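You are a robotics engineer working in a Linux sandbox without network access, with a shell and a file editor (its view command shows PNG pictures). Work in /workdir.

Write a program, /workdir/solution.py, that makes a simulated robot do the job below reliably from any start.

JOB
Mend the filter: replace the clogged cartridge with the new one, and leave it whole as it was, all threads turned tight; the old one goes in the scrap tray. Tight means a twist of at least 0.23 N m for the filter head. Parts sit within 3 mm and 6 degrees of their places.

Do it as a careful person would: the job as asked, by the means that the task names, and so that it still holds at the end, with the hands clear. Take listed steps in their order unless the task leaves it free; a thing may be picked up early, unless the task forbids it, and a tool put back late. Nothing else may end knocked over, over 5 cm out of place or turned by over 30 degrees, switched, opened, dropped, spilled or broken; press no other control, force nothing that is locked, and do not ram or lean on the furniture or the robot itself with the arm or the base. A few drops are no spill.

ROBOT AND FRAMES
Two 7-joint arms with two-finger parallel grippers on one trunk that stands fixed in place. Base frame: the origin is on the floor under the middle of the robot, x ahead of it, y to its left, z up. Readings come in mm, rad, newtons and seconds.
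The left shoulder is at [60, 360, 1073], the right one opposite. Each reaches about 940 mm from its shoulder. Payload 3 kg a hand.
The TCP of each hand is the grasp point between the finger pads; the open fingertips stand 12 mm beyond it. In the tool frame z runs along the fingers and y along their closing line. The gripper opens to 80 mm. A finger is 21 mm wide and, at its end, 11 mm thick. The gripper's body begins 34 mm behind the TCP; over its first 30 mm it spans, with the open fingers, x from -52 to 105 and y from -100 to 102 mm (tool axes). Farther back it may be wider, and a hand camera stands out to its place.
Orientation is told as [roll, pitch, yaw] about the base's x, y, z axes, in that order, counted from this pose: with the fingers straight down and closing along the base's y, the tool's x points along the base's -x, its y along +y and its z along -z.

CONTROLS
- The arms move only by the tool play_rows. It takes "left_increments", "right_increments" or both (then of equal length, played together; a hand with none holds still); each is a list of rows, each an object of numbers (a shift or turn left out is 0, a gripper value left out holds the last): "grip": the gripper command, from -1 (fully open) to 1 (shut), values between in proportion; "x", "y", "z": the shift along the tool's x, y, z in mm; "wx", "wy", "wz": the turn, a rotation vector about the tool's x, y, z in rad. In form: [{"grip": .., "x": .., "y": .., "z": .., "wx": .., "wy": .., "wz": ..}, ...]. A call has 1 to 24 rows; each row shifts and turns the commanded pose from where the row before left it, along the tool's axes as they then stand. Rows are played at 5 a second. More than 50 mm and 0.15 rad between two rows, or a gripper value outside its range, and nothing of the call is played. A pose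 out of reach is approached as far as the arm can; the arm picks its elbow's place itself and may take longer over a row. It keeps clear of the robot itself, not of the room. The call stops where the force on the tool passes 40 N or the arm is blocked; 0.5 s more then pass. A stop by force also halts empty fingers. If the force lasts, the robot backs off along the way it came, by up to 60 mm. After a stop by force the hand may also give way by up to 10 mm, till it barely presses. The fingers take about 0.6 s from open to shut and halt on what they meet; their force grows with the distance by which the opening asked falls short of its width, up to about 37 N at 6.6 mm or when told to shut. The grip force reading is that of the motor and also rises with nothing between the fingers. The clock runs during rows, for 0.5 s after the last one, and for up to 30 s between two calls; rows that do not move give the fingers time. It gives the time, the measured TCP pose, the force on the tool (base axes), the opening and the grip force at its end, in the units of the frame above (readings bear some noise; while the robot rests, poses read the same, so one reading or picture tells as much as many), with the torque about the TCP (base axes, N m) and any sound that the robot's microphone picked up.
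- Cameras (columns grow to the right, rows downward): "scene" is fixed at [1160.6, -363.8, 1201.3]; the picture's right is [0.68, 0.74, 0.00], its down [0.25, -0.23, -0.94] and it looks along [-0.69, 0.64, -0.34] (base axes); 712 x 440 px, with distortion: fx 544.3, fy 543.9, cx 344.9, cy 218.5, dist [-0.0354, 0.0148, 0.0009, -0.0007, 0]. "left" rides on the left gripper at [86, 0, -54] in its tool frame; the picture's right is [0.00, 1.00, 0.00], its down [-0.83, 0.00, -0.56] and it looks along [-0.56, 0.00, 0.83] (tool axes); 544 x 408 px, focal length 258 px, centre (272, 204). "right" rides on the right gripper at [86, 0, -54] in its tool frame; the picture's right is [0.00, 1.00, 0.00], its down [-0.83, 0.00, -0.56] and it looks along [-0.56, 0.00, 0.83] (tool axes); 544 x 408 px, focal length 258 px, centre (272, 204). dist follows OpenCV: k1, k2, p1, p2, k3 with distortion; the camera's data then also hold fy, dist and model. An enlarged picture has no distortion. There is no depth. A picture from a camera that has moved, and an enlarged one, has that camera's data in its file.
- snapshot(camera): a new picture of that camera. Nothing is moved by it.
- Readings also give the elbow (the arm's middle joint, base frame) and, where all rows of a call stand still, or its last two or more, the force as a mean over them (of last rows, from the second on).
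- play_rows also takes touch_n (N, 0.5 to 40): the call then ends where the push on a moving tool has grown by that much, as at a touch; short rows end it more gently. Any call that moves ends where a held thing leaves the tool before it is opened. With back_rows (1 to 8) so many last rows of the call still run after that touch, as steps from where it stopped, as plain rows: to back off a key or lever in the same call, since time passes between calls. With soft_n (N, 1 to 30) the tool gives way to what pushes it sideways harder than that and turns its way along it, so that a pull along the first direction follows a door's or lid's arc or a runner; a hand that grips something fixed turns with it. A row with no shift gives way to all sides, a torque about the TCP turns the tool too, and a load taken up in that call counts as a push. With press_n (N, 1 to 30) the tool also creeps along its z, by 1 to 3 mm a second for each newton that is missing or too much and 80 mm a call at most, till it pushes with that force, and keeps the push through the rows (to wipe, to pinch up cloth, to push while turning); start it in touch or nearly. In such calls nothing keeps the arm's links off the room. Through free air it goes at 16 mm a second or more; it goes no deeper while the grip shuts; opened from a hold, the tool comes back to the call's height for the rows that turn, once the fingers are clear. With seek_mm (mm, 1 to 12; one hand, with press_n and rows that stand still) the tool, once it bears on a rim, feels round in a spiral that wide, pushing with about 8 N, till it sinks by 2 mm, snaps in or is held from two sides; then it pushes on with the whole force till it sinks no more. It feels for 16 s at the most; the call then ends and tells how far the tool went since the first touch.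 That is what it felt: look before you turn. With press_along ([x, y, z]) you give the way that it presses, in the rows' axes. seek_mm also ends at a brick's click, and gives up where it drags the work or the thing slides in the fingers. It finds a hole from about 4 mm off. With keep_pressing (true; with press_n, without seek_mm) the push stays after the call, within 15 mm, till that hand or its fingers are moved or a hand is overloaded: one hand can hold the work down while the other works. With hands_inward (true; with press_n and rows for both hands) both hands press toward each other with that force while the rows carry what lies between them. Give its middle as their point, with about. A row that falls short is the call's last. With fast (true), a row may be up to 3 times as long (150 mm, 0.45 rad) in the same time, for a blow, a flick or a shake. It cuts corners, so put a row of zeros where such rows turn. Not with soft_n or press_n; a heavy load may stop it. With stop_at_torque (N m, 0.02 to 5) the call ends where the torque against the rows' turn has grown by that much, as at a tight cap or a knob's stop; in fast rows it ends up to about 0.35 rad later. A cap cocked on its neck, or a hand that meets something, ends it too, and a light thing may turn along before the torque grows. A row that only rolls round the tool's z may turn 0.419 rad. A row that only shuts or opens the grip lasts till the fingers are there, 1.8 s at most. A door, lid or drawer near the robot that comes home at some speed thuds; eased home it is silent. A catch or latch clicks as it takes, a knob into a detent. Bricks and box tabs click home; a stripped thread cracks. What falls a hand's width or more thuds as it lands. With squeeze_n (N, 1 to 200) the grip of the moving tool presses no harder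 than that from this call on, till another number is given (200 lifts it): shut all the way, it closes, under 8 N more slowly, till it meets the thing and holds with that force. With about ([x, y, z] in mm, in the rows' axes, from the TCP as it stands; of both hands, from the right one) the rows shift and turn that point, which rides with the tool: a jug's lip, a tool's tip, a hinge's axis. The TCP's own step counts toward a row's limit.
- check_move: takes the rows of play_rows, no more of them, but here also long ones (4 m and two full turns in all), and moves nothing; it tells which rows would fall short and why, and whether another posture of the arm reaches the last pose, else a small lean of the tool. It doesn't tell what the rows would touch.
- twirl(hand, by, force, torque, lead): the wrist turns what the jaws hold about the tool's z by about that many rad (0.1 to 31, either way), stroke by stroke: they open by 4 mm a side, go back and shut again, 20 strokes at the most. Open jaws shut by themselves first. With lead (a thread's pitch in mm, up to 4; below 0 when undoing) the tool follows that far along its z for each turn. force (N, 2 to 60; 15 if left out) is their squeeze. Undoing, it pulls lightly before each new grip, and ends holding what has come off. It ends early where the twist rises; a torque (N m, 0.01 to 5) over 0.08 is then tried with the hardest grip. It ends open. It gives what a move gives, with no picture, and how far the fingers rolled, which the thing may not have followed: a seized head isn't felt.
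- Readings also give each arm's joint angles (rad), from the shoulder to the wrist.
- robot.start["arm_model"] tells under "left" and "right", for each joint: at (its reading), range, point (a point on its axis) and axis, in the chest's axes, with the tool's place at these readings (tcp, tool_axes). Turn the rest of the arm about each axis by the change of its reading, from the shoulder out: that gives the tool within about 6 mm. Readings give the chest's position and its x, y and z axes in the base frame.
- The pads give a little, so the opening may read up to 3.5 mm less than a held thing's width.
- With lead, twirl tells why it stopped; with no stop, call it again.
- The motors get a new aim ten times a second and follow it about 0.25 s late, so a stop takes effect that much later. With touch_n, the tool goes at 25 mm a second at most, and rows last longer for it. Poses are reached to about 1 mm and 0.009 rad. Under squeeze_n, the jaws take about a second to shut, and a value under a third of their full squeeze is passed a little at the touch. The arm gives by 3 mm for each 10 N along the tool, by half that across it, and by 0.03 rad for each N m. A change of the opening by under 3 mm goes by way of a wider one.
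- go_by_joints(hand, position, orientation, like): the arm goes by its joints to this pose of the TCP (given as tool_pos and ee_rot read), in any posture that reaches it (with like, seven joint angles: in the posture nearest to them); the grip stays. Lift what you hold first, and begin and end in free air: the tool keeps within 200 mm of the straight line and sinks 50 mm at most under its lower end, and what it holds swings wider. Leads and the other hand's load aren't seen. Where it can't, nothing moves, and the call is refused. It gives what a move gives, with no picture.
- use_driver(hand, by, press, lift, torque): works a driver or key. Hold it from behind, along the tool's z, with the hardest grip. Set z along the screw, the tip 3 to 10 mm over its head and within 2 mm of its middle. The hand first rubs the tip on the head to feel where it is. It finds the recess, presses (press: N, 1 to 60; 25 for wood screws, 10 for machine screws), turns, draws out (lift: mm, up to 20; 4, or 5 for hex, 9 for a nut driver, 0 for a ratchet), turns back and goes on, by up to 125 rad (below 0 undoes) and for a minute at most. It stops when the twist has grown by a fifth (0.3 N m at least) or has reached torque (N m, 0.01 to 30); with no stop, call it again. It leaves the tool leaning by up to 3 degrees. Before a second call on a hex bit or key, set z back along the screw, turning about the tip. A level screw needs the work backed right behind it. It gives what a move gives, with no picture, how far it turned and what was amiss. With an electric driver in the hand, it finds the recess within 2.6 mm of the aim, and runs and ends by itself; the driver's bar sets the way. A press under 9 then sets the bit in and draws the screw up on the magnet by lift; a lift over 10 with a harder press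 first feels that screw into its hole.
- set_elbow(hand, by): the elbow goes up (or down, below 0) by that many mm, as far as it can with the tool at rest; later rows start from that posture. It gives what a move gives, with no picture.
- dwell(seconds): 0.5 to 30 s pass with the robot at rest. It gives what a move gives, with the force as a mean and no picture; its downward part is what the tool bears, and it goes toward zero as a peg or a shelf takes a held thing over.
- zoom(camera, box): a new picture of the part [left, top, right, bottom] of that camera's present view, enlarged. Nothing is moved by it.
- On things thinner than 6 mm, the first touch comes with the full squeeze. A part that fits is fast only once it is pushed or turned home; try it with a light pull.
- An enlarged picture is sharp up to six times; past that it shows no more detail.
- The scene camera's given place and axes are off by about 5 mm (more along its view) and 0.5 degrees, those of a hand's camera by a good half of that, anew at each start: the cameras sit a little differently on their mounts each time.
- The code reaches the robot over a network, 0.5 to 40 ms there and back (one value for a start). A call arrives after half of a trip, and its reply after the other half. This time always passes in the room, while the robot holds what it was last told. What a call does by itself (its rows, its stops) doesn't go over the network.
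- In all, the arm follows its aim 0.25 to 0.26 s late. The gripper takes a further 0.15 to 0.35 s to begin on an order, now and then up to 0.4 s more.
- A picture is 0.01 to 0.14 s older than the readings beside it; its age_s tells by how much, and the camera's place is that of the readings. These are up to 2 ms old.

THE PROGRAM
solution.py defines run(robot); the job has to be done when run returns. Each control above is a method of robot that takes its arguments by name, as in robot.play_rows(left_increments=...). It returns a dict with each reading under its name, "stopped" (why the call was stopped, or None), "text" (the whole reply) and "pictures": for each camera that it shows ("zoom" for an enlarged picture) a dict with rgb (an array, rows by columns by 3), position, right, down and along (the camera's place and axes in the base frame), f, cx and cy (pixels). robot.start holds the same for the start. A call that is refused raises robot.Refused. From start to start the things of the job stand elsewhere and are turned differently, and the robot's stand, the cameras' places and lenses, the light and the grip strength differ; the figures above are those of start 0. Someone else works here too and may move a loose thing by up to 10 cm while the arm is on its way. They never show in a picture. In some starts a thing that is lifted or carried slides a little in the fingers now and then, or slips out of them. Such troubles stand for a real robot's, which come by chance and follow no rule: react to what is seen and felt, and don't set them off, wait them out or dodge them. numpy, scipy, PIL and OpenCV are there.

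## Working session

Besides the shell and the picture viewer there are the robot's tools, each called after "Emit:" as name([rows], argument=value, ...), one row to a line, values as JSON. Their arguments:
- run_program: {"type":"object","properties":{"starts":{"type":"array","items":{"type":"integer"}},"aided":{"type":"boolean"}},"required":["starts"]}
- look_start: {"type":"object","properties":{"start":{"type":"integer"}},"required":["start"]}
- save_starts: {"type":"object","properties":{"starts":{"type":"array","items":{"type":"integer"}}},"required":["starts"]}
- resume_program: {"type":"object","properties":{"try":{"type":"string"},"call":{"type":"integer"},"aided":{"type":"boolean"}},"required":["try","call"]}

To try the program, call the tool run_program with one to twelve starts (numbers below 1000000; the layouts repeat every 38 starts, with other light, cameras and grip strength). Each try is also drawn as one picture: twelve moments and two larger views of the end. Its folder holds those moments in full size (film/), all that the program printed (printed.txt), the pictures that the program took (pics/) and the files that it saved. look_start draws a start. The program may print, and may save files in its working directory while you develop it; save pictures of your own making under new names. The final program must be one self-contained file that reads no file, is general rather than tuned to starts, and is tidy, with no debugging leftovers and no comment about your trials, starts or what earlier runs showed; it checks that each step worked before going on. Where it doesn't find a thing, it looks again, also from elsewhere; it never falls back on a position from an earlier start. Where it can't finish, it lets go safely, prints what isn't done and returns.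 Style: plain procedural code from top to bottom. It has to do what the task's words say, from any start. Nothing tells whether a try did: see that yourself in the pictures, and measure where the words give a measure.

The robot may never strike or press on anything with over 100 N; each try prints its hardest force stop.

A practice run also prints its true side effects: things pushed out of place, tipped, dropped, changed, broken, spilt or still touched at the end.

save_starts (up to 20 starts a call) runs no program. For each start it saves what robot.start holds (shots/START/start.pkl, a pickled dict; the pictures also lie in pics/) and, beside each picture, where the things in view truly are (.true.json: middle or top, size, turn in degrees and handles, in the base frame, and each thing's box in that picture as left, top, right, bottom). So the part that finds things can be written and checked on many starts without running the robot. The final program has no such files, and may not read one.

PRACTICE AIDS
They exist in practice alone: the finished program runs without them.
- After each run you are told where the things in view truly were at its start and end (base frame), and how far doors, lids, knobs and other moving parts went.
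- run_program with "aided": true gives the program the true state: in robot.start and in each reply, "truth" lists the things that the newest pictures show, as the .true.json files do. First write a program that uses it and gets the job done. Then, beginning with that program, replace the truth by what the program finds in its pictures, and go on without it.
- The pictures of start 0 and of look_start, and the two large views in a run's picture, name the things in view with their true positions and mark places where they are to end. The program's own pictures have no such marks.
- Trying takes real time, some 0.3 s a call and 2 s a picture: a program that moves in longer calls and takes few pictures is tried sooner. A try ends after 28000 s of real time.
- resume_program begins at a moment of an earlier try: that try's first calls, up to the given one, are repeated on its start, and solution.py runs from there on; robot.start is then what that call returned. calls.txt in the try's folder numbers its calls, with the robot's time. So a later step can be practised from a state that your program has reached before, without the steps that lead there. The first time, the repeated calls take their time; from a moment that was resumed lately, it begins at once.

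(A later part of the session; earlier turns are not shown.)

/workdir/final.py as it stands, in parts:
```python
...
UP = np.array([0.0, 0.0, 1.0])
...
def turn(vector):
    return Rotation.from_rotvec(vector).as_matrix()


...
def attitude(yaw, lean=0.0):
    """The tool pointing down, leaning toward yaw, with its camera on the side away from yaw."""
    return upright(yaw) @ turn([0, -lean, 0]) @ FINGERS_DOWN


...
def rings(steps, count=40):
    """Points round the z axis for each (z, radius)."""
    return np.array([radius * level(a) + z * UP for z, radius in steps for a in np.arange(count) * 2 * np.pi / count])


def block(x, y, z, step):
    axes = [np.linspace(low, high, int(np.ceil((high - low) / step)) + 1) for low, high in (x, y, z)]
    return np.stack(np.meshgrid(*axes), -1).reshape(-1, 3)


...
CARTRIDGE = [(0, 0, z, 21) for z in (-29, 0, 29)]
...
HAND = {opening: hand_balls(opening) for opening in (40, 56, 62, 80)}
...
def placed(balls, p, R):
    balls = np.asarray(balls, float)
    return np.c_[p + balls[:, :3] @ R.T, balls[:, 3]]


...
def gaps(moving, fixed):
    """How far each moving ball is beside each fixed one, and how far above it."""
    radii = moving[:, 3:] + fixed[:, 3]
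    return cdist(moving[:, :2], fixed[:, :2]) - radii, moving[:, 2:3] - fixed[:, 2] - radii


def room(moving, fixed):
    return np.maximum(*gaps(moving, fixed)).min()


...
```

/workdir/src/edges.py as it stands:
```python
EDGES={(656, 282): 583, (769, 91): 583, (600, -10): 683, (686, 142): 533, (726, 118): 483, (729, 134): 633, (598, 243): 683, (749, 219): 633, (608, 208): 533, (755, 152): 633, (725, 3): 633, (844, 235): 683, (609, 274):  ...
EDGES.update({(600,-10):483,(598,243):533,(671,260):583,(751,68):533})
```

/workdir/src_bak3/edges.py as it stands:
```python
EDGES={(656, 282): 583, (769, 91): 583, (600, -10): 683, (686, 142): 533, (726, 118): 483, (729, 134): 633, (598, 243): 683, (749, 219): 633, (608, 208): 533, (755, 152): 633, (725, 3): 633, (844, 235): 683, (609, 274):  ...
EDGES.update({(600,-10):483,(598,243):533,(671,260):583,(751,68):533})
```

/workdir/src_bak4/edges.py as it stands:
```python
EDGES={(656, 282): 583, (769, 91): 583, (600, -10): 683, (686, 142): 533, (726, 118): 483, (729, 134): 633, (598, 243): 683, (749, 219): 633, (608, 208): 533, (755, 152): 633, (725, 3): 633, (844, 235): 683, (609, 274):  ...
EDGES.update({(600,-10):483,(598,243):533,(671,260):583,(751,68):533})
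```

```bash
cd /workdir && cat src/dev.py mk.sh ed.py x_short.py t_short.py t_job.py t_route.py; ls; ls runs | tail -30
```

```text
# ======== development wrapper (not part of the final program)
import sys, time, pickle, traceback, functools
NAMES = {'filter bowl': 'bowl', 'filter head': 'head', 'clogged cartridge': 'old', 'new cartridge': 'new', 'scrap tray': 'tray'}
DEV = dict(T={}, log=[], depth=0, st=None)
np.set_printoptions(precision=1, suppress=True, linewidth=200)
def dprint(*a):
    st = DEV['st']
    print(f"{st['now']['clock']:6.1f}" if st else '', ' ' * DEV['depth'], *a, file=DEV['f'], flush=True)
def absorb(r):
    DEV['seen'] = set()
    for t in r.get('truth') or []:
        if t['name'] in NAMES:
            k = NAMES[t['name']]; DEV['T'][k] = t; DEV['seen'].add(k)
def err(name, p, R):
    k = 'head' if name == 'filter' else name
    if k not in DEV['T']: return f"{p}"
    t = DEV['T'][k]; c = np.array(t['centre'], float)
    e = p - (22 * R[:, 2] if k == 'head' else 0) - c
    y = f" dyaw {np.degrees(wrap(azimuth(R[:, 0]) - np.radians(t['yaw']), np.pi)):.1f}" if k in ('head', 'tray') else ''
    flag = ' <<<<' if np.linalg.norm(e) > 4 and k in DEV['seen'] else ''
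    return f"{p} err {e}{y} tilt {np.degrees(tilt(R)):.0f}/{t['tilt']}{'' if k in DEV['seen'] else ' (stale)'}{flag}"
def picture(st, camera):
    r = st['robot'].snapshot(camera=camera); absorb(r); pic = r['pictures'][camera]
    DEV['log'].append(dict(camera=camera, pic=dict(pic, rgb=cv2.imencode('.jpg', np.ascontiguousarray(pic['rgb'][:, :, ::-1]), [cv2.IMWRITE_JPEG_QUALITY, 97, cv2.IMWRITE_JPEG_SAMPLING_FACTOR, cv2.IMWRITE_JPEG_SAMPLING_FACTOR_444])[1]), truth=r.get('truth'), things=dict(st['things']), held=dict(st['held']), mount=dict(st['mount']),
                           counter=st['counter'], edge=st['edge'], bare=st['bare'], caller=[f.name for f in traceback.extract_stack() if f.name not in ('inner',)][-4:-1], clock=st['now']['clock']))
    v = prepare(pic, camera); v['n'] = len(DEV['log']) - 1
    return v
def traced(fname, after=None, before=None):
    f = globals()[fname]
    @functools.wraps(f)
    def inner(st, *a, **k):
        DEV['st'] = st; t0 = time.process_time()
        if before: dprint(fname, before(st, *a, **k)); DEV['depth'] += 1
        try: r = f(st, *a, **k)
        except Exception as e:
            if not getattr(e, 'told', 0): dprint('!!', fname, repr(e)); e.told = 1
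            raise
        finally:
            if before: DEV['depth'] -= 1
        if after:
            s = after(st, r, *a, **k); dt = time.process_time() - t0
            if s is not None: dprint(fname, s, f'[{dt:.0f}s]' if dt > 2.5 and not before else '')
        return r
    globals()[fname] = inner
def tool(st, h=None):
    h = h or st['out']; p, R = pose(st, h)
    return f"{h[0]} {p} yaw {heading(R):.2f} lean {np.pi - tilt(R):.2f} w {st['now'][h + '_opening']}"
_fit = fit
def fit(*a, **k):
    r = _fit(*a, **k); DEV.setdefault('shares', []).append(round(float(r[2]), 2)); return r
_sighting = sighting
def sighting(*a, **k):
    DEV['shares'] = []; return _sighting(*a, **k)
traced('locate', lambda st, r, views, name, span=130: f"#{[v.get('n') for v in views]} {name} " + (err(name, *st['things'][name]) if r else 'NOT FOUND') + f" {DEV['shares']}")
_nm = notice_moves
def notice_moves(st, views, names):
    b = dict(st['things']); _nm(st, views, names)
    for n in names:
        if b[n] is not st['things'][n]: dprint('NOTICED', n, b[n][0], '->', err(n, *st['things'][n]))
traced('first_sight', lambda st, r: f"counter {st['counter']} " + ' | '.join(n + ' ' + err(n, *t) for n, t in st['things'].items()))
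traced('calibrate', lambda st, r, hand: f"{hand} counter {st['counter']:.1f} mount {st['mount'][hand][:3]} {np.degrees(st['mount'][hand][3:])} {err('filter', *st['things']['filter'])} {DEV['shares'][-2:]}")
traced('front_edge', lambda st, r, *a: r)
traced('survey', lambda st, r: f"bare {len(st['bare'])} ends {st['ends']} scene {st['mount']['scene'][:3]}", lambda st: '')
traced('shift', None, lambda st, name, where, base=(): f"{name} {where.__name__}")
traced('choose_way', lambda st, r, name, *a: None if r else f"{name} NONE")
traced('reachable', lambda st, r, hand, poses: None if r else f"NO {hand} {[(p, round(heading(R), 2), round(np.pi - tilt(R), 2)) for p, R in poses]}")
traced('seize', lambda st, r, name, p, *a: None if st['holder'] and abs(pose(st, st['out'])[0][2] - p[2]) < 2 else f"{name} {tool(st)} dz {pose(st, st['out'])[0][2] - p[2]:.1f}")
traced('route', lambda st, r, p, R: f"to {p} n {len(r)} z {[int(q[2] - p[2]) for q, _ in r[::3]]}")
_fs = follow_slide
def follow_slide(st, name, before, after):
    r = _fs(st, name, before, after)
    dprint(f"slide #{len(DEV['log']) - 1}", name, err(name, *st['things'][name]), before[2], after[2], after[0] - before[0], np.degrees(Rotation.from_matrix(after[1] @ before[1].T).as_rotvec()), 'SLID' * r)
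    return r
_release = release
def release(st, by):
    if by > 40: dprint('release', tool(st), [f"{n} {st['things'][n][0]}" for n in st['held']])
    _release(st, by)
traced('clamp', lambda st, r, name: tool(st, st['holder']) + f" elbows {np.linalg.norm(np.subtract(st['now']['left_elbow'], st['now']['right_elbow'])):.0f}", lambda st, name: name)
traced('undo_thread', lambda st, r: f"{tool(st)} turned {np.degrees(head_turned(st)):.0f}", lambda st: '')
traced('tighten_thread', lambda st, r: f"{r} elbows {np.linalg.norm(np.subtract(st['now']['left_elbow'], st['now']['right_elbow'])):.0f} torque {torque(st):.2f} z {st['things']['head'][0][2]:.1f} turned {np.degrees(head_turned(st)):.1f}", lambda st: f"turned {np.degrees(head_turned(st)):.1f} z {st['things']['head'][0][2]:.1f}")
traced('twist', lambda st, r, angle, step, pitch=0, **k: None if pitch or (abs(torque(st)) < 0.1 and not r) or abs(angle) < 0.05 else f"{angle:.2f} {r} T {torque(st):.2f} turned {np.degrees(head_turned(st)):.1f} z {st['things']['head'][0][2]:.1f}")
traced('nip_up', lambda st, r: f"{r} T {torque(st):.2f} turned {np.degrees(head_turned(st)):.1f}")
traced('look_over', None, lambda st: '')
traced('let_go', None, lambda st: '')
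_play = play
def play(st, hand, rows, **o):
    try: r = _play(st, hand, rows, **o)
    finally:
        n = st['now']; tot = {k: round(sum(x.get(k, 0) for x in rows), 2) for k in ('x', 'y', 'z', 'wz', 'grip')}
        print(n['clock'], hand, len(rows), {k: v for k, v in tot.items() if v}, o or '', *[f"| {h[0]} {n[h+'_tool_pos']} {n[h+'_ee_rot'][2]} F{n.get(h+'_mean force', n[h+'_force'])} M{n[h+'_moment']} w{n[h+'_opening']} e{np.array(n[h+'_elbow']).round()} q7 {n[h+'_joint angles'][6]}" for h in SIDE if h == hand or st['holder']], (n['stopped'] or '')[:90], file=DEV['v'], flush=True)
    snd = [l for l in st['now']['text'].split('\n') if 'sound' in l or 'heard' in l]
    if snd: dprint('SOUND', snd)
    if r and 'as was asked' not in st['now']['stopped']: dprint('STOP', st['now']['stopped'][:120])
    if 'seek_mm' in o: dprint('seek', tool(st), f"turned {np.degrees(head_turned(st)):.1f}")
    return r
_run = run
_adv = advance
def advance(st):
    if st['now']['clock'] > 1700: raise SystemError('too long')
    try: return _adv(st)
    except Trouble as e:
        if st['out']:
            v = picture(st, 'scene'); picture(st, st['out']); c = np.clip(project(v, pose(st, st['out'])[0][None], np.zeros(6))[0][0], [111, 81], [600, 358])
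            dprint('AT', tool(st), f"#{v['n']}", ' | '.join(f"{k} {t['centre']} y{t['yaw']} t{t['tilt']}" for k, t in DEV['T'].items()))
            try: st['robot'].zoom(camera='scene', box=[int(c[0] - 110), int(c[1] - 80), int(c[0] + 110), int(c[1] + 80)])
            except Exception: pass
        raise
def run(robot):
    DEV['f'] = open('out.txt', 'w'); DEV['v'] = open('verbose.txt', 'w'); absorb(robot.start)
    try: _run(robot)
    except Exception:
        traceback.print_exc(file=DEV['f']); print('CRASH', traceback.format_exc()[-300:])
    finally:
        dprint('END cpu', round(time.process_time()), 'pics', len(DEV['log']), ' | '.join(f"{k} {t['centre']} y{t['yaw']} t{t['tilt']}" for k, t in DEV['T'].items()))
        pickle.dump(DEV['log'], open('log.pkl', 'wb'))
#!/bin/bash
cd /workdir
cat src/head.py src/parts.py src/vis.py src/motion.py src/find.py src/plan.py src/work.py > final.py
if [ "$1" = final ]; then cp final.py solution.py; else cat final.py src/dev.py $1 > solution.py; fi
python3 -c "import solution" && wc -l final.py
def edit(f,*pairs):
    f='/workdir/src/'+f+'.py'; s=open(f).read()
    for a,b in pairs:
        assert s.count(a)==1,(f,a,s.count(a)); s=s.replace(a,b)
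    open(f,'w').write(s)
def between(f,a,b,new):
    f='/workdir/src/'+f+'.py'; s=open(f).read(); i=s.index(a); j=s.index(b,i) if b else len(s); open(f,'w').write(s[:i]+new+s[j:])

_play2 = play
def play(st, hand, rows, **o):
    if o or len(rows) < 4: return _play2(st, hand, rows, **o)
    for first in range(0, len(rows), 24):
        part = rows[first:first + 24]; p, R = pose(st, hand); t0 = st['now']['clock']; P = []
        for r in part:
            p = p + R @ [r.get(k, 0) for k in 'xyz']; R = R @ turn([r.get(k, 0) for k in ('wx', 'wy', 'wz')]); P.append(p)
        chk = st['robot'].check_move(**{hand + '_increments': part})['text'] if st['held'] and not st['holder'] else ''
        start = pose(st, hand)[0]
        _play2(st, hand, part)
        if np.linalg.norm(pose(st, hand)[0] - p) > 6:
            print('SHORT', hand, len(part), 'rows', round(st['now']['clock'] - t0, 1), 's from', start, 'to', p, 'got', pose(st, hand)[0], 'nearest row', int(np.linalg.norm(np.array(P) - pose(st, hand)[0], axis=1).argmin()) + 1)
            print(st['now']['text'].split('\n')[0][:500], '| joints', st['now'][hand + '_joint angles'], '| keys', [k for k in st['now'] if not k.startswith(('left', 'right'))]); print('CHECK', chk[:400])
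            dprint(st['now']['text'])
            DEV['n'] = DEV.get('n', 0) + 1
            if DEV['n'] == 2: raise SystemError('enough')
    return False
import re, glob, sys, numpy as np
n=0
for f in sorted(g for r in sys.argv[1].split(',') for g in glob.glob(f'runs/{r}_start*/out.txt')):
    V={l.split()[0]:l for l in open(f.replace('out.txt','verbose.txt'))}; goal=None
    for l in open(f):
        m=re.search(r'route to \[(.*?)\]',l)
        if m: goal=np.array(m[1].split(),float); t0=l.split()[0]
        if ' slide #' in l and goal is not None:
            t=float(l.split()[0]); k=min(V,key=lambda k:abs(float(k)-t)); v=V[k]; h=v.split()[1][0]
            p=np.array(eval(re.search(r'\| '+h+r' (\[.*?\])',v)[1])); n+=1
            if np.linalg.norm((p-goal)[:2])>8: print(f[5:-8],t0,t,v.split()[1:3],goal,p,re.search(r'F\[.*?\]',v)[0],l.split()[3])
            goal=None
print(n)
from t_plan import *
rng=np.random.default_rng(int(sys.argv[1])); res=collections.Counter()
def setpose(st,h,p,R): st['now']=dict(st['now'],**{h+'_tool_pos':p,h+'_ee_rot':Rotation.from_matrix(R@FINGERS_DOWN).as_euler('xyz')})
def nudge(st,name):
    if name in contents(st,'bowl') or name=='old' or (name=='head' and capped(st)): return
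    for _ in range(200):
        d=rng.uniform(40,100)*level(rng.uniform(0,7)); p,R=st['things'][name]; b=placed(BALLS[name],p+d,R); o=obstacles(st,[name,*contents(st,name)])[1:]
        if inland(st,p+d)>45 and (p+d)[0]<st['edge']+270 and min(np.linalg.norm(p+d-shoulder(st,h)) for h in SIDE)<940 and (cdist(b[:,:2],o[:,:2])-b[:,3:]-o[:,3]).min()>15:
            for k in [name,*contents(st,name)]: st['things'][k]=st['things'][k][0]+d,st['things'][k][1]
            st['log'].append(f'MOVED {name} {(p+d)[:2]}'); return
def shift(st,name,where,base=()):
    st['k']+=1
    if st['k']==st['when']: nudge(st,name if rng.random()<.7 or not base else base[0] if base[0]!='tray' or 1 else name)
    part,way,goal,under=F.plan_shift(st,name,where,base); p,R=st['things'][part]; q,Q,opening,width=way; load=[part,*contents(st,part)]
    if part=='filter' and not st['home']: st['home']=p,R
    c,e,E=best_goal(st,st['out'],(p+q,Q),(p,R),opening,goal(st,part),obstacles(st,load+under)); S=E@Q.T
    for o in load: st['things'][o]=e+S@(st['things'][o][0]-p-q),S@st['things'][o][1]
    st['log'].append(f"{part}:{goal.__name__[:8]}:{st['out'][0]}{np.pi-tilt(Q):.1f}")
def unscrew(st,name):
    T=st['things']; p,R=T.pop(name); st['home']=st['home'] or (p,R)
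    if name=='filter': T.update(bowl=(at(p,819),R),old=(at(p,835),R))
    st['out']=h=turners(st,p)[0][1]; Q=attitude(easy_yaw(st,h,p)+rng.uniform(0,1.57)); T['head']=at(p,924),upright(heading(Q)); setpose(st,h,T['head'][0]+[0,0,2],Q); st['opening']=40; note_hold(st,{'head':T['head']})
    c,e,E=best_goal(st,h,pose(st,h),T['head'],40,out_of_the_way(st,'head'),obstacles(st,['head']))
    if c==np.inf: raise Trouble('park')
    setpose(st,h,e,E); T.update(in_hand(st)); st['held']={}; st['log'].append('unscrew')
def screw_on(st):
    T=st['things']; T['filter']=at(T.pop('bowl')[0],901),T.pop('head')[1]; del T['new']; st['log'].append('screw')
F.shift,F.unscrew,F.screw_on=shift,unscrew,screw_on
for n in range(38):
  for rep in range(int(sys.argv[2])):
    st=state(n); st.update(home=None,homings=0,log=[],k=0,when=rng.integers(0,6))
    try:
        for k in range(16):
            if not F.advance(st): break
        else: raise Trouble('LOOP')
        steps=len([s for s in st['log'] if 'MOVED' not in s]); res[steps]+=1
        if steps>9: print(n,'long',st['log'],flush=True)
    except Trouble as e: res[str(e)]+=1; print(n,e,st['edge'],st['log'],{k:v[0][:2] for k,v in st['things'].items()},flush=True)
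print(res)
from t_plan import *
ims=[]; COL=dict(filter=(0,0,0),head=(0,140,255),old=(0,90,90),new=(0,170,0),tray=(0,0,200),bowl=(255,100,0))
def setpose(st,h,p,R): st['now']=dict(st['now'],**{h+'_tool_pos':p,h+'_ee_rot':Rotation.from_matrix(R@FINGERS_DOWN).as_euler('xyz')})
def px(st,p): return (int(200-p[1]*.45),int(190-(p[0]-st['edge'])*.45))
def do(st,im,name,where,base):
    part,way,goal,under=F.plan_shift(st,name,where,base); p,R=st['things'][part]; q,Q,opening,width=way
    setpose(st,st['out'],p+q,Q); st['opening']=opening; note_hold(st,{part:(p,R)})
    c,e,E=best_goal(st,st['out'],(p+q,Q),(p,R),opening,goal(st,part),obstacles(st,[part]+under))
    t=time.time(); r=route(st,e,E); t=time.time()-t
    low=min(z[0][2] for z in r)
    for a,b in zip(r,r[1:]): cv2.line(im,px(st,a[0]),px(st,b[0]),COL[part],1+2*int(min(a[0][2],b[0][2])-780-{'head':58,'filter':123}.get(part,89)>60))
    setpose(st,st['out'],e,E); st['things'].update(in_hand(st)); st['held']={}
    cv2.circle(im,px(st,e),9,COL[part],1)
    return f"{part}:{goal.__name__[:7]}:{st['out'][0]}{np.pi-tilt(E):.1f}:{len(r)}:{t:.1f}s"
for n in (range(int(sys.argv[1]),int(sys.argv[2])) if len(sys.argv)==3 else map(int,sys.argv[1:])):
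    st=state(n); im=np.full((200,400,3),255,np.uint8); cv2.line(im,(0,190),(400,190),(0,0,0)); T=st['things']; out=[]
    for b in placed(TRAY,*T['tray'])[:-2]: cv2.circle(im,px(st,b),1,COL['tray'])
    cv2.circle(im,px(st,T['new'][0]),9,COL['new'],-1); cv2.circle(im,px(st,T['filter'][0]),12,(150,150,150),-1)
    if not turners(st,T['filter'][0]): out.append(do(st,im,'filter',at_the_edge,[]))
    p,R=T.pop('filter'); T.update(head=(p+[0,0,30],R),bowl=(at(p,819),R),old=(at(p,835),R))
    st['out']=h=turners(st,p)[0][1]; Q=attitude(easy_yaw(st,h,p)+1.57); T['head']=T['head'][0],upright(heading(Q)); setpose(st,h,T['head'][0]+[0,0,2],Q); st['opening']=40; note_hold(st,{'head':T['head']})
    c,e,E=best_goal(st,h,pose(st,h),T['head'],40,out_of_the_way(st,'head'),obstacles(st,['head'])); r=route(st,e,E)
    out.append(f"[{st['edge']:.0f} y{p[1]:.0f} {h[0]} park {e[:2]} c{c:.0f}]")
    for a,b in zip(r,r[1:]): cv2.line(im,px(st,a[0]),px(st,b[0]),(200,0,200),1+2*int(min(a[0][2],b[0][2])>898))
    setpose(st,h,e,E); T.update(in_hand(st)); st['held']={}; cv2.circle(im,px(st,e),13,COL['head'],-1)
    out+= [do(st,im,'old',in_the_tray,['tray']),do(st,im,'new',in_the_bowl,['bowl']),do(st,im,'head',on_the_bowl,['bowl','new'])]
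    print(n,*out); cv2.putText(im,str(n),(3,14),0,.5,(0,0,255),1); ims.append(im)
while len(ims)%4: ims.append(ims[0]*0)
cv2.imwrite(f'v/r{sys.argv[1]}.png',np.vstack([np.hstack(ims[i:i+4]) for i in range(0,len(ims),4)]))
drop.py
drop_a.py
ds.py
e1.py
e2.py
e3.py
e4.py
e5.py
e6.py
e7.py
e8.py
ed.py
final.py
final_v1.py
fp_rows.pkl
kin.py
lg.py
lib.py
lp.py
mk.sh
mkvar.py
mont.py
ov.py
pics
pipe_rows.pkl
runs
scene_rows.pkl
sheet.py
shots
show.sh
solution.py
src
src_bak1
src_bak2
src_bak3
src_bak4
start0
t_cal.py
t_cen.py
t_coarse.py
t_dim.py
t_end.py
t_fall.py
t_fall2.py
t_first.py
t_fp.py
t_h2.py
t_hand.py
t_held.py
t_job.py
t_lean.py
t_pic.py
t_pipe.py
t_plan.py
t_post.py
t_route.py
t_scene.py
t_short.py
t_sta.py
t_tray.py
t_weak.py
t_why.py
t_yaw.py
t_yaw2.py
tr.py
v
va.py
vb.py
vc.py
vd.py
vl.py
x.py
x_short.py
035_start1008
035_start1009
035_start1010
035_start1011
036_start1005
036_start1008
036_start1011
036_start138
036_start139
036_start140
036_start141
036_start142
036_start143
036_start144
036_start145
036_start146
037_start143
037_start147
037_start148
037_start149
037_start150
037_start151
037_start152
037_start153
037_start154
037_start155
037_start156
037_start157
038_start147
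038_start152
```

```bash
cd /workdir && cat t_plan.py; cat runs/038_start152/printed.txt | cut -c1-700; tail -60 runs/037_start148/out.txt | cut -c1-200 | head -5; sed -n 1,90p runs/037_start148/out.txt | cut -c1-220
```

```text
import pickle,sys,json,glob,time,numpy as np,collections
import final as F
from final import *
import kin
np.set_printoptions(precision=0,suppress=True,linewidth=200)
EDGES={}
def layout(n):
    T={}
    for f in glob.glob(f'shots/{n}/pics/*.true.json'):
        for t in json.load(open(f))['things']: T[t['name']]=t
    return T
exec(open('src/edges.py').read())
ENDS=[-200,-400,-400,-350,-250,-250,-200,-250,-250,-300,-400,-300,-200,-400,-250,-350,-200,-250,-350,-200,-250,-350,-350,-250,-350,-300,-400,-200,-250,-400,-250,-300,-300,-200,-400,-350,-300,-250]
class Robot:
    def __init__(s,start): s.start=start
def state(n):
    d=pickle.load(open(f'shots/{n}/start.pkl','rb')); d.pop('pictures'); T=layout(n)
    edge=float(EDGES[tuple(int(v) for v in T["filter bowl"]["centre"][:2])])
    st=dict(robot=Robot(d),now=d,counter=780.,edge=edge,held={},out=None,holder=None,calibrated=['left','right'],opening=80,width=0,home=None,things={})
    st['balked']=[]; st['missed']=[]; st['ends']=(ENDS[n%38],640)
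    st['bare']=np.array([(x,y,780.) for x in edge+np.arange(10,290,10) for y in np.arange(ENDS[n%38]+40,501,10)])
    for k,nm in (('tray','scrap tray'),('filter','filter head'),('new','new cartridge')):
        st['things'][k]=at(T[nm]['centre'],780+STANDS[k]),upright(np.radians(T[nm]['yaw']))
    st['home']=st['things']['filter']
    return st
F.use=lambda st,hand: st.update(out=hand)
F.reachable=lambda st,hand,poses: True
def opened(st):
    g=min(at_the_edge(st,'filter'),key=lambda g:g[0]); p,R=g[1],st['things'].pop('filter')[1]
    st['things'].update(head=(p,R),bowl=(at(p,819),R),old=(at(p,835),R))
    g=min(out_of_the_way(st,'head'),key=lambda g:g[0]); st['things']['head']=g[1:]
def fall(st,name,near,rng,spread=110):
    for _ in range(1000):
        p=near+np.r_[rng.uniform(-spread,spread,2),0]; yaw=rng.uniform(0,2*np.pi)
        if name in('filter','head'): z,R=(34,lying(yaw,np.pi/2)) if rng.random()<.6 else (29,lying(yaw,rng.uniform(-.55,.55)))
        if name=='head': z,R=(12,lying(yaw,0,2.29)) if rng.random()<.8 else (34,lying(yaw,np.pi/2))
        if name not in('filter','head'): z,R=(28 if name=='bowl' else 21),lying(yaw)
        b=placed(BALLS[name],at(p,780+z),R)
        if b[:,0].min()>st['edge']+10 and (cdist(b[:,:2],(o:=obstacles(st,[name])[1:])[:,:2])-b[:,3:]-o[:,3]).min()>0:
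            st['things'][name]=at(p,780+z),R; return
if __name__=='__main__':
    rng=np.random.default_rng(0); name=sys.argv[1]; res=collections.Counter()
    for n in range(38):
      for rep in range(int(sys.argv[2])):
        st=state(n); t0=time.time()
        if name=='filter':
            g=min(at_the_edge(st,'filter'),key=lambda g:g[0]); a=rng.random()
            near=st['things']['filter'][0]*a+g[1]*(1-a)
        else:
            opened(st); near=st['things']['bowl'][0]+[50,0,0]
            if name!='old': st['things']['old']=in_the_tray(st,'old')[0][1:]
        fall(st,name,near,rng)
        steps=[]
        todo=name
        for k in range(5):
            where={'old':in_the_tray}.get(todo,out_of_the_way) if todo==name else out_of_the_way
            try: todo,way,goal,under=F.plan_shift(st,todo,where,['tray'] if where is in_the_tray else [])
            except Trouble: steps.append('NONE'); break
            p,R=st['things'][todo]; q,Q,opening,width=way; tool=(p+q,Q); load=[todo,*contents(st,todo)]
            c,e,E=best_goal(st,st['out'],tool,(p,R),opening,goal(st,todo),obstacles(st,load+under))
            S=E@tool[1].T
            for o in load: st['things'][o]=e+S@(st['things'][o][0]-tool[0]),S@st['things'][o][1]
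            if tilt(st['things'][todo][1])<.5: st['things'][todo]=st['things'][todo][0],upright(azimuth(st['things'][todo][1][:,0]))
            steps.append(goal.__name__[:4] if todo==name else 'clear')
            if todo==name and (standing(st,name) or goal is in_the_tray): break
            todo=name
        else: steps.append('LOOP')
        res[' '.join(steps)]+=1
        if len(sys.argv)>3 and ('NONE' in steps or 'LOOP' in steps): print(n,steps,st['edge'],{k:(v[0][:2],round(azimuth(v[1][:,2]),1),round(v[1][2,0],1)) for k,v in st['things'].items() if k in(name,'tray')},f'{time.time()-t0:.1f}')
    print(name,res.most_common())
SHORT right 24 rows 4.5 s from [633.6 132.2 929.2] to [707.4   7.7 878. ] got [691.4 130.9 957. ] nearest row 8
clock: 269.2 | joints [0.529, 1.227, 0.517, 0.452, -0.482, 1.522, -2.309] | keys ['stopped', 'text', 'clock', 'chest position', 'chest axes', 'truth', 'pictures']
CHECK 
SHORT right 24 rows 5.3 s from [634.4 131.8 873.3] to [697.8  92.1 894.8] got [692.7 129.8 970.3] nearest row 15
clock: 325.9 | joints [0.546, 1.157, 0.367, 0.525, -0.33, 1.487, -0.061] | keys ['stopped', 'text', 'clock', 'chest position', 'chest axes', 'truth', 'pictures']
CHECK right hand would fall short: row 16 (row 16: the arm is stretched; short by 8.0 mm and 0.0 rad; another posture of the arm reaches the last pose)
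CRASH ^^^^
  File "solution.py", line 1090, in carry
    play(st, hand, rows_along(poses) + STILL)
    ~~~~^^^^^^^^^^^^^^^^^^^^^^^^^^^^^^^^^^^^^
  File "solution.py", line 1601, in play
    if DEV['n'] == 2: raise SystemError('enough')
                      ^^^^^^^^^^^^^^^^^^^^^^^^^^^
SystemError: enough

1527.5   route to [ 807.2 -215.5  873.5] n 9 z [13, 46, 46] 
1531.5   slide #219 old [ 808.9 -215.2  879.6] err [-0.1  0.8 -0.4] tilt 0/0 True True [ 0.3 -0.   0.3] [0.  0.9 0.1] 
1531.5   locate #[219] tray [ 807.4 -215.4  792.3] err [-2.6 -0.4  0.3] dyaw -0.0 tilt 0/0 [0.74] 
1536.9   release r [ 805.5 -215.4  873.4] yaw 0.00 lean 0.00 w 41.3 ['old [ 805.8 -215.3  833.7]']
1541.1   locate #[220] old [ 805.9 -216.1  833.8] err [-0.1 -0.1 -0.2] tilt 0/0 [1.0] 
   0.0  survey 
   0.0   first_sight counter 767.5 tray [ 783.3 -216.7  780. ] err [-26.7  -1.7 -12. ] dyaw -45.0 tilt 0/0 <<<< | filter [755.4 -80.6 888.5] err [  0.4   1.4 -12.5] dyaw 68.0 tilt 0/0 <<<< | new [775.2  32.4 817.5] err [
  40.4   calibrate right counter 779.8 mount [ 3.   2.  -3.3] [-0.2  0.1 -0.1] [754.4 -82.5 900.8] err [-0.6 -0.4 -0.2] dyaw -1.1 tilt 0/0 [0.74, 0.74] [6s]
  44.1   front_edge 684.4250678178715 
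  45.3   front_edge 683.4250678178715 
  48.5   locate #[5] new [767.   33.  829.8] err [-0.   0.  -0.2] tilt 0/0 [1.0] 
  50.9   locate #[6] tray [ 807.7 -215.5  792.3] err [-2.3 -0.5  0.3] dyaw -0.2 tilt 0/0 [0.08, 1.0, 0.41, 1.0, 1.0, 0.42, 0.41] 
  54.7  survey bare 3181 ends (np.float64(-401.4821137386293), np.float64(639.0102352391108)) scene [ 1.2 -1.9 -8.6] 
  54.7  shift filter at_the_edge
  60.6   locate #[8] filter [754.3 -82.2 900.8] err [-0.7 -0.2 -0.2] dyaw 0.1 tilt 0/0 [0.77] 
  70.2   seize filter r [754.2 -80.6 903.3] yaw 1.96 lean 0.00 w 24.3 dz 0.2 
  70.2   route to [729.9 -58.6 903.1] n 4 z [16, 17] 
  72.7   slide #11 filter [730.2 -60.8 918.2] err [0.2 0.2 0.2] dyaw 0.3 tilt 0/0 True True [ 0.2  0.3 -0.1] [-0.  -0.2 -0. ] 
  76.2   release r [730.2 -58.2 903.3] yaw 1.96 lean 0.00 w 24.3 ['filter [730.8 -59.6 901. ]']
  80.2   locate #[12] filter [730.5 -60.1 900.8] err [-0.5 -0.  -0.2] dyaw 0.3 tilt 0/0 [0.82] 
  96.2  calibrate left counter 779.8 mount [ 1.  -0.3 -4.1] [-0.   0.1  0. ] [729.6 -59.8 900.8] err [-1.5  0.3 -0.2] dyaw -1.1 tilt 0/0 [0.81, 0.82] [5s]
  96.2  clamp filter
 120.2   locate #[16] filter [730.6 -59.9 900.8] err [-0.4  0.1 -0.2] dyaw 0.2 tilt 0/0 [0.82] 
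 130.6   locate #[18] filter [731.1 -59.3 900.8] err [ 0.1  0.7 -0.2] dyaw -0.6 tilt 0/0 [0.8] 
 143.0  clamp l [727.5 -59.6 824.2] yaw -0.00 lean 1.43 w 54.4 elbows 443 
 143.0  undo_thread 
 246.7  undo_thread r [731.9 -59.5 928.7] yaw 2.76 lean 0.00 w 23.9 turned 47 
 253.4  route to [ 813.5 -110.3  838.1] n 12 z [119, 119, 92, 17] 
 259.7  slide #20 head [ 813.5 -109.4  852.2] err [ 0.4 -0.3  0.2] dyaw -0.2 tilt 0/0 True True [ 0.2 -0.3  0.3] [-0.2  0.7  0.5] 
 263.1  release r [ 813.3 -110.8  838.6] yaw 1.94 lean 0.01 w 23.9 ['head [ 813.2 -110.5  836.3]']
 267.4  locate #[21] head [ 813.1 -110.   835.8] err [ 0.1 -0.1 -0.2] dyaw 0.1 tilt 0/0 [0.71] 
 267.4  shift old in_the_tray
 285.4   locate #[22] old [731.8 -60.3 834.8] err [-0.2 -0.3 -0.2] tilt 0/0 [1.0] 
 295.4   seize old r [732.1 -60.2 873.8] yaw 0.39 lean 0.00 w 41.5 dz 0.0 
 295.4   route to [ 808.  -215.4  872.8] n 18 z [98, 98, 88, 89, 89, 46] 
 304.2   slide #25 old [ 807.6 -217.4  880.5] err [-0.4 -0.4 -0.5] tilt 0/0 True True [0.6 0.2 0.5] [ 0.8  2.7 -0.1] 
 304.2   locate #[25] tray [ 807.5 -215.9  792.3] err [-2.5 -0.9  0.3] dyaw -0.3 tilt 0/0 [0.76] 
 310.7   release r [ 808.2 -214.7  873. ] yaw 0.41 lean 0.01 w 41.5 ['old [ 808.1 -215.   834. ]']
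 314.9   locate #[26] old [ 808.4 -215.4  833.8] err [-0.6 -0.4 -0.2] tilt 0/0 [1.0] 
 314.9  shift new in_the_bowl
 321.8   locate #[27] new [767.   33.1 829.8] err [ 0.   0.1 -0.2] tilt 0/0 [1.0] 
 332.6   seize new r [766.8  33.1 868.2] yaw 0.39 lean 0.25 w 40.8 dz -0.6 
 332.6   route to [730.9 -59.7 873.2] n 14 z [12, 12, 87, 97, 97] 
 338.9   slide #30 new [732.3 -60.2 932.4] err [-0.7 -0.2  0.4] tilt 0/0 True True [ 0.7 -0.  -0.3] [-0.1  0.8 -0.1] 
 338.9   locate #[30] bowl [729.9 -60.6 818.8] err [-2.1 -0.6 -0.2] tilt 0/0 [0.61] 
 352.0   release r [731.3 -60.4 873.2] yaw 0.39 lean 0.25 w 40.8 ['new [731.4 -60.2 834.8]']
 356.1   locate #[31] new [731.3 -59.7 834.8] err [ 0.3  0.3 -0.2] tilt 0/0 [1.0] 
 356.1   locate #[31] bowl [729.  -60.3 818.8] err [-2.  -1.3 -0.2] tilt 0/0 [0.66] 
 356.1  shift head on_the_bowl
 365.0   locate #[32] head [ 812.8 -110.3  835.8] err [-0.2 -0.3 -0.2] dyaw 0.0 tilt 0/0 [0.72] 
 371.1   !! seize Trouble('the hand met something over the filter head')
 371.1  AT r [ 812.9 -111.2  849.3] yaw 1.94 lean 0.25 w 40.2 #34 bowl [731.0, -59.0, 819.0] y-68.0 t0 | new [731.0, -60.0, 835.0] y87.0 t0 | head [813.0, -110.0, 814.0] y-69.0 t0 | tray [810.0, -215.0, 792.0] y0.0 t0 | 
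 371.1  let_go 
 376.1  look_over 
 377.3   locate #[36] head [ 812.9 -110.4  835.8] err [-0.1 -0.4 -0.2] dyaw -0.9 tilt 0/0 [0.74] 
 380.9   locate #[37] tray [ 807.1 -215.3  792.3] err [-2.9 -0.3  0.3] dyaw -0.3 tilt 0/0 [0.91] 
 383.0   locate #[38] new [730.3 -59.6 834.8] err [-0.7  0.4 -0.2] tilt 0/0 [1.0] 
 384.3   locate #[39] bowl [729.7 -60.  818.8] err [-1.3 -1.  -0.2] tilt 0/0 [0.5] 
 386.4   locate #[40] old [ 807.7 -215.2  833.8] err [-1.3 -0.2 -0.2] tilt 0/0 [0.98] 
 386.4  shift head on_the_bowl
 386.4   choose_way head NONE 
 386.4   choose_way head NONE 
 393.1   locate #[41] bowl [729.7 -60.2 818.8] err [-1.3 -1.2 -0.2] tilt 0/0 [0.6] 
 402.9   seize bowl r [728.9 -59.7 856. ] yaw 0.39 lean 0.00 w 54.4 dz 1.2 
 402.9   route to [743.  -30.3 856. ] n 4 z [16, 17] 
 405.9   slide #44 bowl [743.2 -30.3 831.1] err [-0.8 -0.3 -2.9] tilt 2/0 True True [-0.4  0.2  4.5] [-0.2 -1.6 -0.1] SLID
 409.2   release r [743.9 -29.1 858.2] yaw 0.39 lean 0.02 w 49.5 ['bowl [743.8 -29.2 816.5]', 'new [744.6 -28.6 837. ]']
 412.9   locate #[45] bowl [742.7 -29.5 818.8] err [-1.3 -0.5 -0.2] tilt 0/0 [0.55] 
 412.9  shift bowl at_the_edge
 419.2   locate #[46] bowl [742.7 -29.4 818.8] err [-1.3 -0.4 -0.2] tilt 0/0 [0.58] 
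 430.0   seize bowl r [742.2 -30.  854.8] yaw 0.39 lean 0.00 w 54.3 dz 0.0 
 430.0   route to [729.8  -0.2 854.8] n 4 z [16, 17] 
 432.7   slide #49 bowl [731.1   1.  837.2] err [-1.9 -1.   0.2] tilt 0/0 True True [-0.3 -0.1  0.3] [ 0.2  0.2 -0. ] 
 436.1   release r [729.8  -0.8 854.9] yaw 0.39 lean 0.00 w 54.3 ['bowl [730.5  -0.5 818.9]', 'new [732.3   0.3 837.1]']
 439.9   locate #[50] bowl [729.5  -1.1 818.8] err [-1.5 -1.1 -0.2] tilt 0/0 [0.59] 
 439.9  shift head on_the_bowl
 439.9   choose_way head NONE 
 439.9   choose_way head NONE 
 448.3   locate #[51] old [ 808.2 -215.4  833.8] err [-0.8 -0.4 -0.2] tilt 0/0 [0.99] 
 461.8   seize old r [ 808.4 -215.7  873.3] yaw -0.01 lean 0.01 w 41.3 dz 0.5 
 461.8   route to [ 793.6 -319.8  869.3] n 9 z [50, 50, 50] 
 466.7   slide #54 old [ 793.9 -319.   846.7] err [-0.1  0.  -0.3] tilt 0/0 True True [-0.5  0.3  0.4] [-0.5  0.7  0.1] 
 471.3   release r [ 793.3 -320.1  869.1] yaw -0.00 lean 0.01 w 41.3 ['old [ 793.1 -320.2  829.6]']
 475.2   locate #[55] old [ 792.9 -320.   829.8] err [-0.1 -0.  -0.2] tilt 0/0 [1.0] 
 475.2  shift old in_the_tray
 481.6   locate #[56] old [ 793.  -320.2  829.8] err [-0.  -0.2 -0.2] tilt 0/0 [1.0] 
 491.7   seize old r [ 793.1 -319.6  868.2] yaw 0.00 lean 0.00 w 41.0 dz -0.6 
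 491.7   route to [ 807.3 -215.1  872.2] n 9 z [12, 46, 46] 
 495.8   slide #59 old [ 807.  -214.1  879.3] err [ 0.  -0.1 -0.7] tilt 0/0 True True [ 0.3 -0.4 -0.1] [0.2 0.9 0. ] 
 495.8   locate #[59] tray [ 807.3 -215.6  792.3] err [-2.7 -0.6  0.3] dyaw -0.3 tilt 0/0 [0.78] 
 502.5   release r [ 807.3 -215.7  871.3] yaw 0.00 lean 0.00 w 41.0 ['old [ 807.2 -215.8  832.9]']
 506.6   locate #[60] old [ 807.6 -216.1  833.8] err [-0.4 -0.1 -0.2] tilt 0/0 [1.0] 
 506.6  shift head on_the_bowl
 506.6   choose_way head NONE 
 506.6   choose_way head NONE 
```

```bash
cd /workdir && grep -n "^371\|^36[0-9]\|^370" runs/037_start148/verbose.txt | cut -c1-330; python3 - <<'E'
from final import *
np.set_printoptions(precision=1,suppress=True,linewidth=200)
p=np.array([812.9,-111.2,849.3]); R=attitude(1.94,0.25)
rim=np.array([808.4,-215.4,834])+rings([(50,21)],24)
loc=(rim-p)@R
print(loc[np.argsort(loc[:,0])][:24])
H=placed(HAND[40],p,R); old=placed(CARTRIDGE,np.array([808.4,-215.4,834]),np.eye(3))
b,a=gaps(H,old); g=np.maximum(b,a); i=np.unravel_index(g.argmin(),g.shape); print(g.min(),HAND[40][i[0]],b[i],a[i])
print('goal',room(placed(HAND[40],p-11*UP,R),old))
cam=[93, 0, -64] + block((-13, 13), (0, 14), (-13, 13), 14) @ turn([0, 0.6, 0]); print(cam)
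E
```

```text
146:361.5 right 17 {'x': -3.13, 'y': -88.01, 'z': 7.08, 'wz': -1.53}  | r [811.1, -102.7, 973.6] 1.932 F[0.16, 0.07, 0.04] M[-0.03, 0.02, -0.01] w80.0 e[ 361. -260. 1152.] q7 -1.381 
147:365.0 right 15 {'x': -15.68, 'y': 0.71, 'z': 61.84, 'wz': -0.01} {'touch_n': 8} | r [810.4, -104.0, 909.5] 1.941 F[-0.26, 0.06, -0.2] M[0.01, -0.01, 0.03] w80.0 e[ 367. -274. 1144.] q7 -1.332 
148:367.3 right 1 {}  | r [810.4, -103.7, 909.8] 1.939 F[-0.04, -0.03, 0.09] M[-0.01, 0.0, 0.03] w40.2 e[ 365. -275. 1147.] q7 -1.325 
149:368.8 right 5 {'x': -1.02, 'y': 0.27, 'z': 32.45}  | r [812.9, -110.0, 878.3] 1.941 F[0.28, -0.18, -0.03] M[0.04, 0.01, 0.02] w40.2 e[ 367. -279. 1134.] q7 -1.312 
150:371.1 right 9 {'x': -7.27, 'y': 0.15, 'z': 29.32} {'touch_n': 6} | r [812.9, -111.2, 849.3] 1.941 F[-0.48, -0.25, 1.68] M[0.01, 0.0, 0.03] w40.2 e[ 375. -280. 1119.] q7 -1.304 stopped in row 9 (right hand): the force on the tool changed by as much as was asked; the 
[[ 63.8  39.5 -52.1]
 [ 63.9  45.  -52.1]
 [ 65.   34.2 -52.4]
 [ 65.4  50.3 -52.5]
 [ 67.6  29.4 -53.1]
 [ 68.2  55.  -53.2]
 [ 71.2  25.4 -54. ]
 [ 72.   58.8 -54.2]
 [ 75.8  22.6 -55.2]
 [ 76.7  61.4 -55.4]
 [ 80.9  21.  -56.5]
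 [ 81.8  62.7 -56.7]
 [ 86.2  20.9 -57.8]
 [ 87.1  62.5 -58.1]
 [ 91.3  22.2 -59.1]
 [ 92.2  61.  -59.4]
 [ 96.   24.8 -60.3]
 [ 96.8  58.2 -60.5]
 [ 99.8  28.6 -61.3]
 [100.4  54.2 -61.5]
 [102.6  33.3 -62. ]
 [103.   49.4 -62.1]
 [104.1  38.6 -62.4]
 [104.2  44.1 -62.4]]
6.806668191108244 [ 85.7  14.  -53.3   0. ] 6.806668191108244 -4.2779541176942075
goal 6.806668191108244
[[ 89.6   0.  -82.1]
 [ 82.3   0.  -71.3]
 [ 74.9   0.  -60.6]
 [100.3   0.  -74.7]
 [ 93.    0.  -64. ]
 [ 85.7   0.  -53.3]
 [111.1   0.  -67.4]
 [103.7   0.  -56.7]
 [ 96.4   0.  -45.9]
 [ 89.6  14.  -82.1]
 [ 82.3  14.  -71.3]
 [ 74.9  14.  -60.6]
 [100.3  14.  -74.7]
 [ 93.   14.  -64. ]
 [ 85.7  14.  -53.3]
 [111.1  14.  -67.4]
 [103.7  14.  -56.7]
 [ 96.4  14.  -45.9]]
```

```bash
cd /workdir && grep -h "out of reach" runs/038*/out.txt | cut -c1-600; grep -h -B3 -A22 "out of reach" runs/038_start152/out.txt | cut -c1-200 | head -60; python3 t_short.py 034,036,037 | cut -c1-200
```

```text
left hand out of reach, approached as far as the arm can: row 16 (row 16: the arm is stretched; short by 5.0 mm and 0.0 rad)
right hand out of reach, approached as far as the arm can: row 9 (row 9: the arm is stretched; short by 8.0 mm and 0.0 rad)
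right hand out of reach, approached as far as the arm can: row 16 (row 16: the arm is stretched; short by 8.0 mm and 0.0 rad)
right_finger_force: 27.0
right_joint angles: [0.529, 1.227, 0.517, 0.452, -0.482, 1.522, -2.309]
right_elbow: [316.0, -163.7, 1112.8]
right hand out of reach, approached as far as the arm can: row 9 (row 9: the arm is stretched; short by 8.0 mm and 0.0 rad)
right joints allow a turn about the tool's z of: [4.538, -1.222]
chest position: [-0.1, -0.2, 1073.0]
chest axes: [[1.0, 0.0, 0.0], [0.0, 1.0, 0.0], [0.0, 0.0, 1.0]]
 272.3  slide #20 head [753.5   8.5 932.2] err [-1.7  0.4  0.2] dyaw -0.1 tilt 0/1 True True [-0.4 -0.1  0. ] [-0.   0.3 -0.1] 
 272.3  route to [ 716.1 -130.7  838. ] n 12 z [40, 40, 40, 40] 
 278.0  slide #21 head [ 717.9 -130.4  853.6] err [-1.   0.5  0.6] dyaw 0.1 tilt 0/1 True True [-0.2 -0.1  0.3] [0.1 0.6 0.1] 
 282.5  release r [ 717.  -131.2  838.6] yaw 2.18 lean 0.02 w 24.2 ['head [ 716.6 -130.5  836.3]']
 286.5  locate #[22] head [ 717.6 -131.1  835.7] err [ 0.7 -0.1 -0.3] dyaw 0.3 tilt 0/0 [0.9] 
 286.5  shift old in_the_tray
 307.2   locate #[23] old [634.3 130.9 834.7] err [ 0.3 -0.1 -0.3] tilt 0/0 [1.0] 
 320.6   seize old r [634.4 131.8 873.3] yaw 0.79 lean 0.00 w 41.0 dz -0.4 
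 320.6   route to [710.5 -14.8 872.3] n 17 z [99, 99, 22, 46, 46, 46] 
 325.9   clock: 325.9
left_tool_pos: [400.3, 360.1, 1119.6]
left_ee_rot: [0.003, 0.0, 0.0]
left_force: [-0.5, -0.4, 0.5]
left_moment: [0.02, 0.01, 0.0]
left_opening: 80.0
left_finger_force: 0.1
left_joint angles: [-0.028, -0.693, 0.024, 2.581, 0.014, 1.253, -0.012]
left_elbow: [-80.1, 354.8, 1366.9]
right_tool_pos: [692.7, 129.8, 970.3]
--
right_finger_force: 27.1
right_joint angles: [0.546, 1.157, 0.367, 0.525, -0.33, 1.487, -0.061]
right_elbow: [317.2, -167.3, 1131.1]
right hand out of reach, approached as far as the arm can: row 16 (row 16: the arm is stretched; short by 8.0 mm and 0.0 rad)
right joints allow a turn about the tool's z of: [2.094, -3.665]
chest position: [-0.1, -0.2, 1073.0]
chest axes: [[1.0, 0.0001, 0.0], [-0.0001, 1.0, 0.0], [0.0, 0.0, 1.0]]
 325.9   !! shift SystemError('enough')
Traceback (most recent call last):
  File "solution.py", line 1579, in run
    try: _run(robot)
         ~~~~^^^^^^^
  File "solution.py", line 1450, in run
    if not advance(st):
           ~~~~~~~^^^^
  File "solution.py", line 1569, in advance
    try: return _adv(st)
                ~~~~^^^^
  File "solution.py", line 1377, in advance
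    shift(st, "old", in_the_tray, ["tray"])
    ~~~~~^^^^^^^^^^^^^^^^^^^^^^^^^^^^^^^^^^
  File "solution.py", line 1503, in inner
    try: r = f(st, *a, **k)
             ~^^^^^^^^^^^^^
  File "solution.py", line 1177, in shift
    return put(st, part, goal, under)
034_start114 255.4 263.9 ['right', '37'] [ 715.2 -128.2  838.2] [752.7   6.  934.2] F[0.12, -0.1, -0.41] head
034_start114 309.3 318.1 ['right', '35'] [708.6 -14.6 872.7] [707.4  24.6 996. ] F[0.2, -0.17, -0.68] old
034_start119 606.1 614.3 ['right', '36'] [758.6 -78.  873.1] [737.8 -40.1 996.8] F[0.22, -0.1, -0.78] old
034_start119 747.7 757.5 ['right', '44'] [682.5  79.6 911.6] [747.9  58.5 931.6] F[0.3, 0.1, -1.3] head
034_start119 757.5 759.6 ['right', '12'] [681.8  88.6 911.6] [747.3  57.  950.5] F[-1.1, 0.3, -0.2] head
034_start120 280.9 287.7 ['right', '35'] [764.3   2.  838.1] [642.3 190.1 957.9] F[-0.8, -0.5, -0.3] head
034_start120 336.0 343.5 ['right', '32'] [641.3  61.6 872.3] [641.1 125.  951.5] F[-0.08, 0.05, -1.11] old
036_start1011 269.8 276.0 ['right', '38'] [ 774.6 -111.9  837.9] [682.4 144.1 955.6] F[0.6, 0.3, 0.4] head
036_start1011 448.8 458.6 ['right', '36'] [629.8 151.4 910.9] [695.4 129.1 957.4] F[0.3, -0.5, -1.4] head
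036_start139 424.1 432.4 ['left', '33'] [680.2 -71.2 874.2] [744.9 -46.2 997.2] F[-0.3, -0.4, -1.9] new
036_start141 314.4 322.8 ['right', '36'] [708.5 -13.3 872. ] [ 697.1   23.1 1003.5] F[-0.38, -0.28, -0.74] old
036_start144 317.4 325.7 ['right', '36'] [757.  -63.3 872.3] [ 736.6  -27.  1004.3] F[-0.24, -0.18, -1.09] old
037_start147 311.9 321.8 ['left', '42'] [645.6  81.5 872.3] [647.2 -10.9 937.2] F[-2.78, 3.54, 16.78] old
037_start150 351.1 359.2 ['right', '36'] [628.7  36.3 873. ] [619.1  76.4 960.8] F[0.1, -0.04, -0.86] old
037_start152 259.2 266.7 ['right', '37'] [ 716.5 -131.4  838.1] [757.4   6.6 934.3] F[0.2, -0.28, 0.0] head
037_start152 310.1 318.3 ['right', '35'] [709.8 -15.4 872.8] [709.1  24.3 993.6] F[0.16, 0.14, -0.8] old
037_start152 401.3 414.5 ['right', '51'] [634.6 129.5 911.1] [686.9 123.5 947.5] F[-0.22, 0.44, -1.66] head
037_start157 316.7 325.1 ['right', '37'] [759.4 -62.3 872.3] [734.1 -20.9 973.3] F[0.08, 0.04, -0.79] old
315
```

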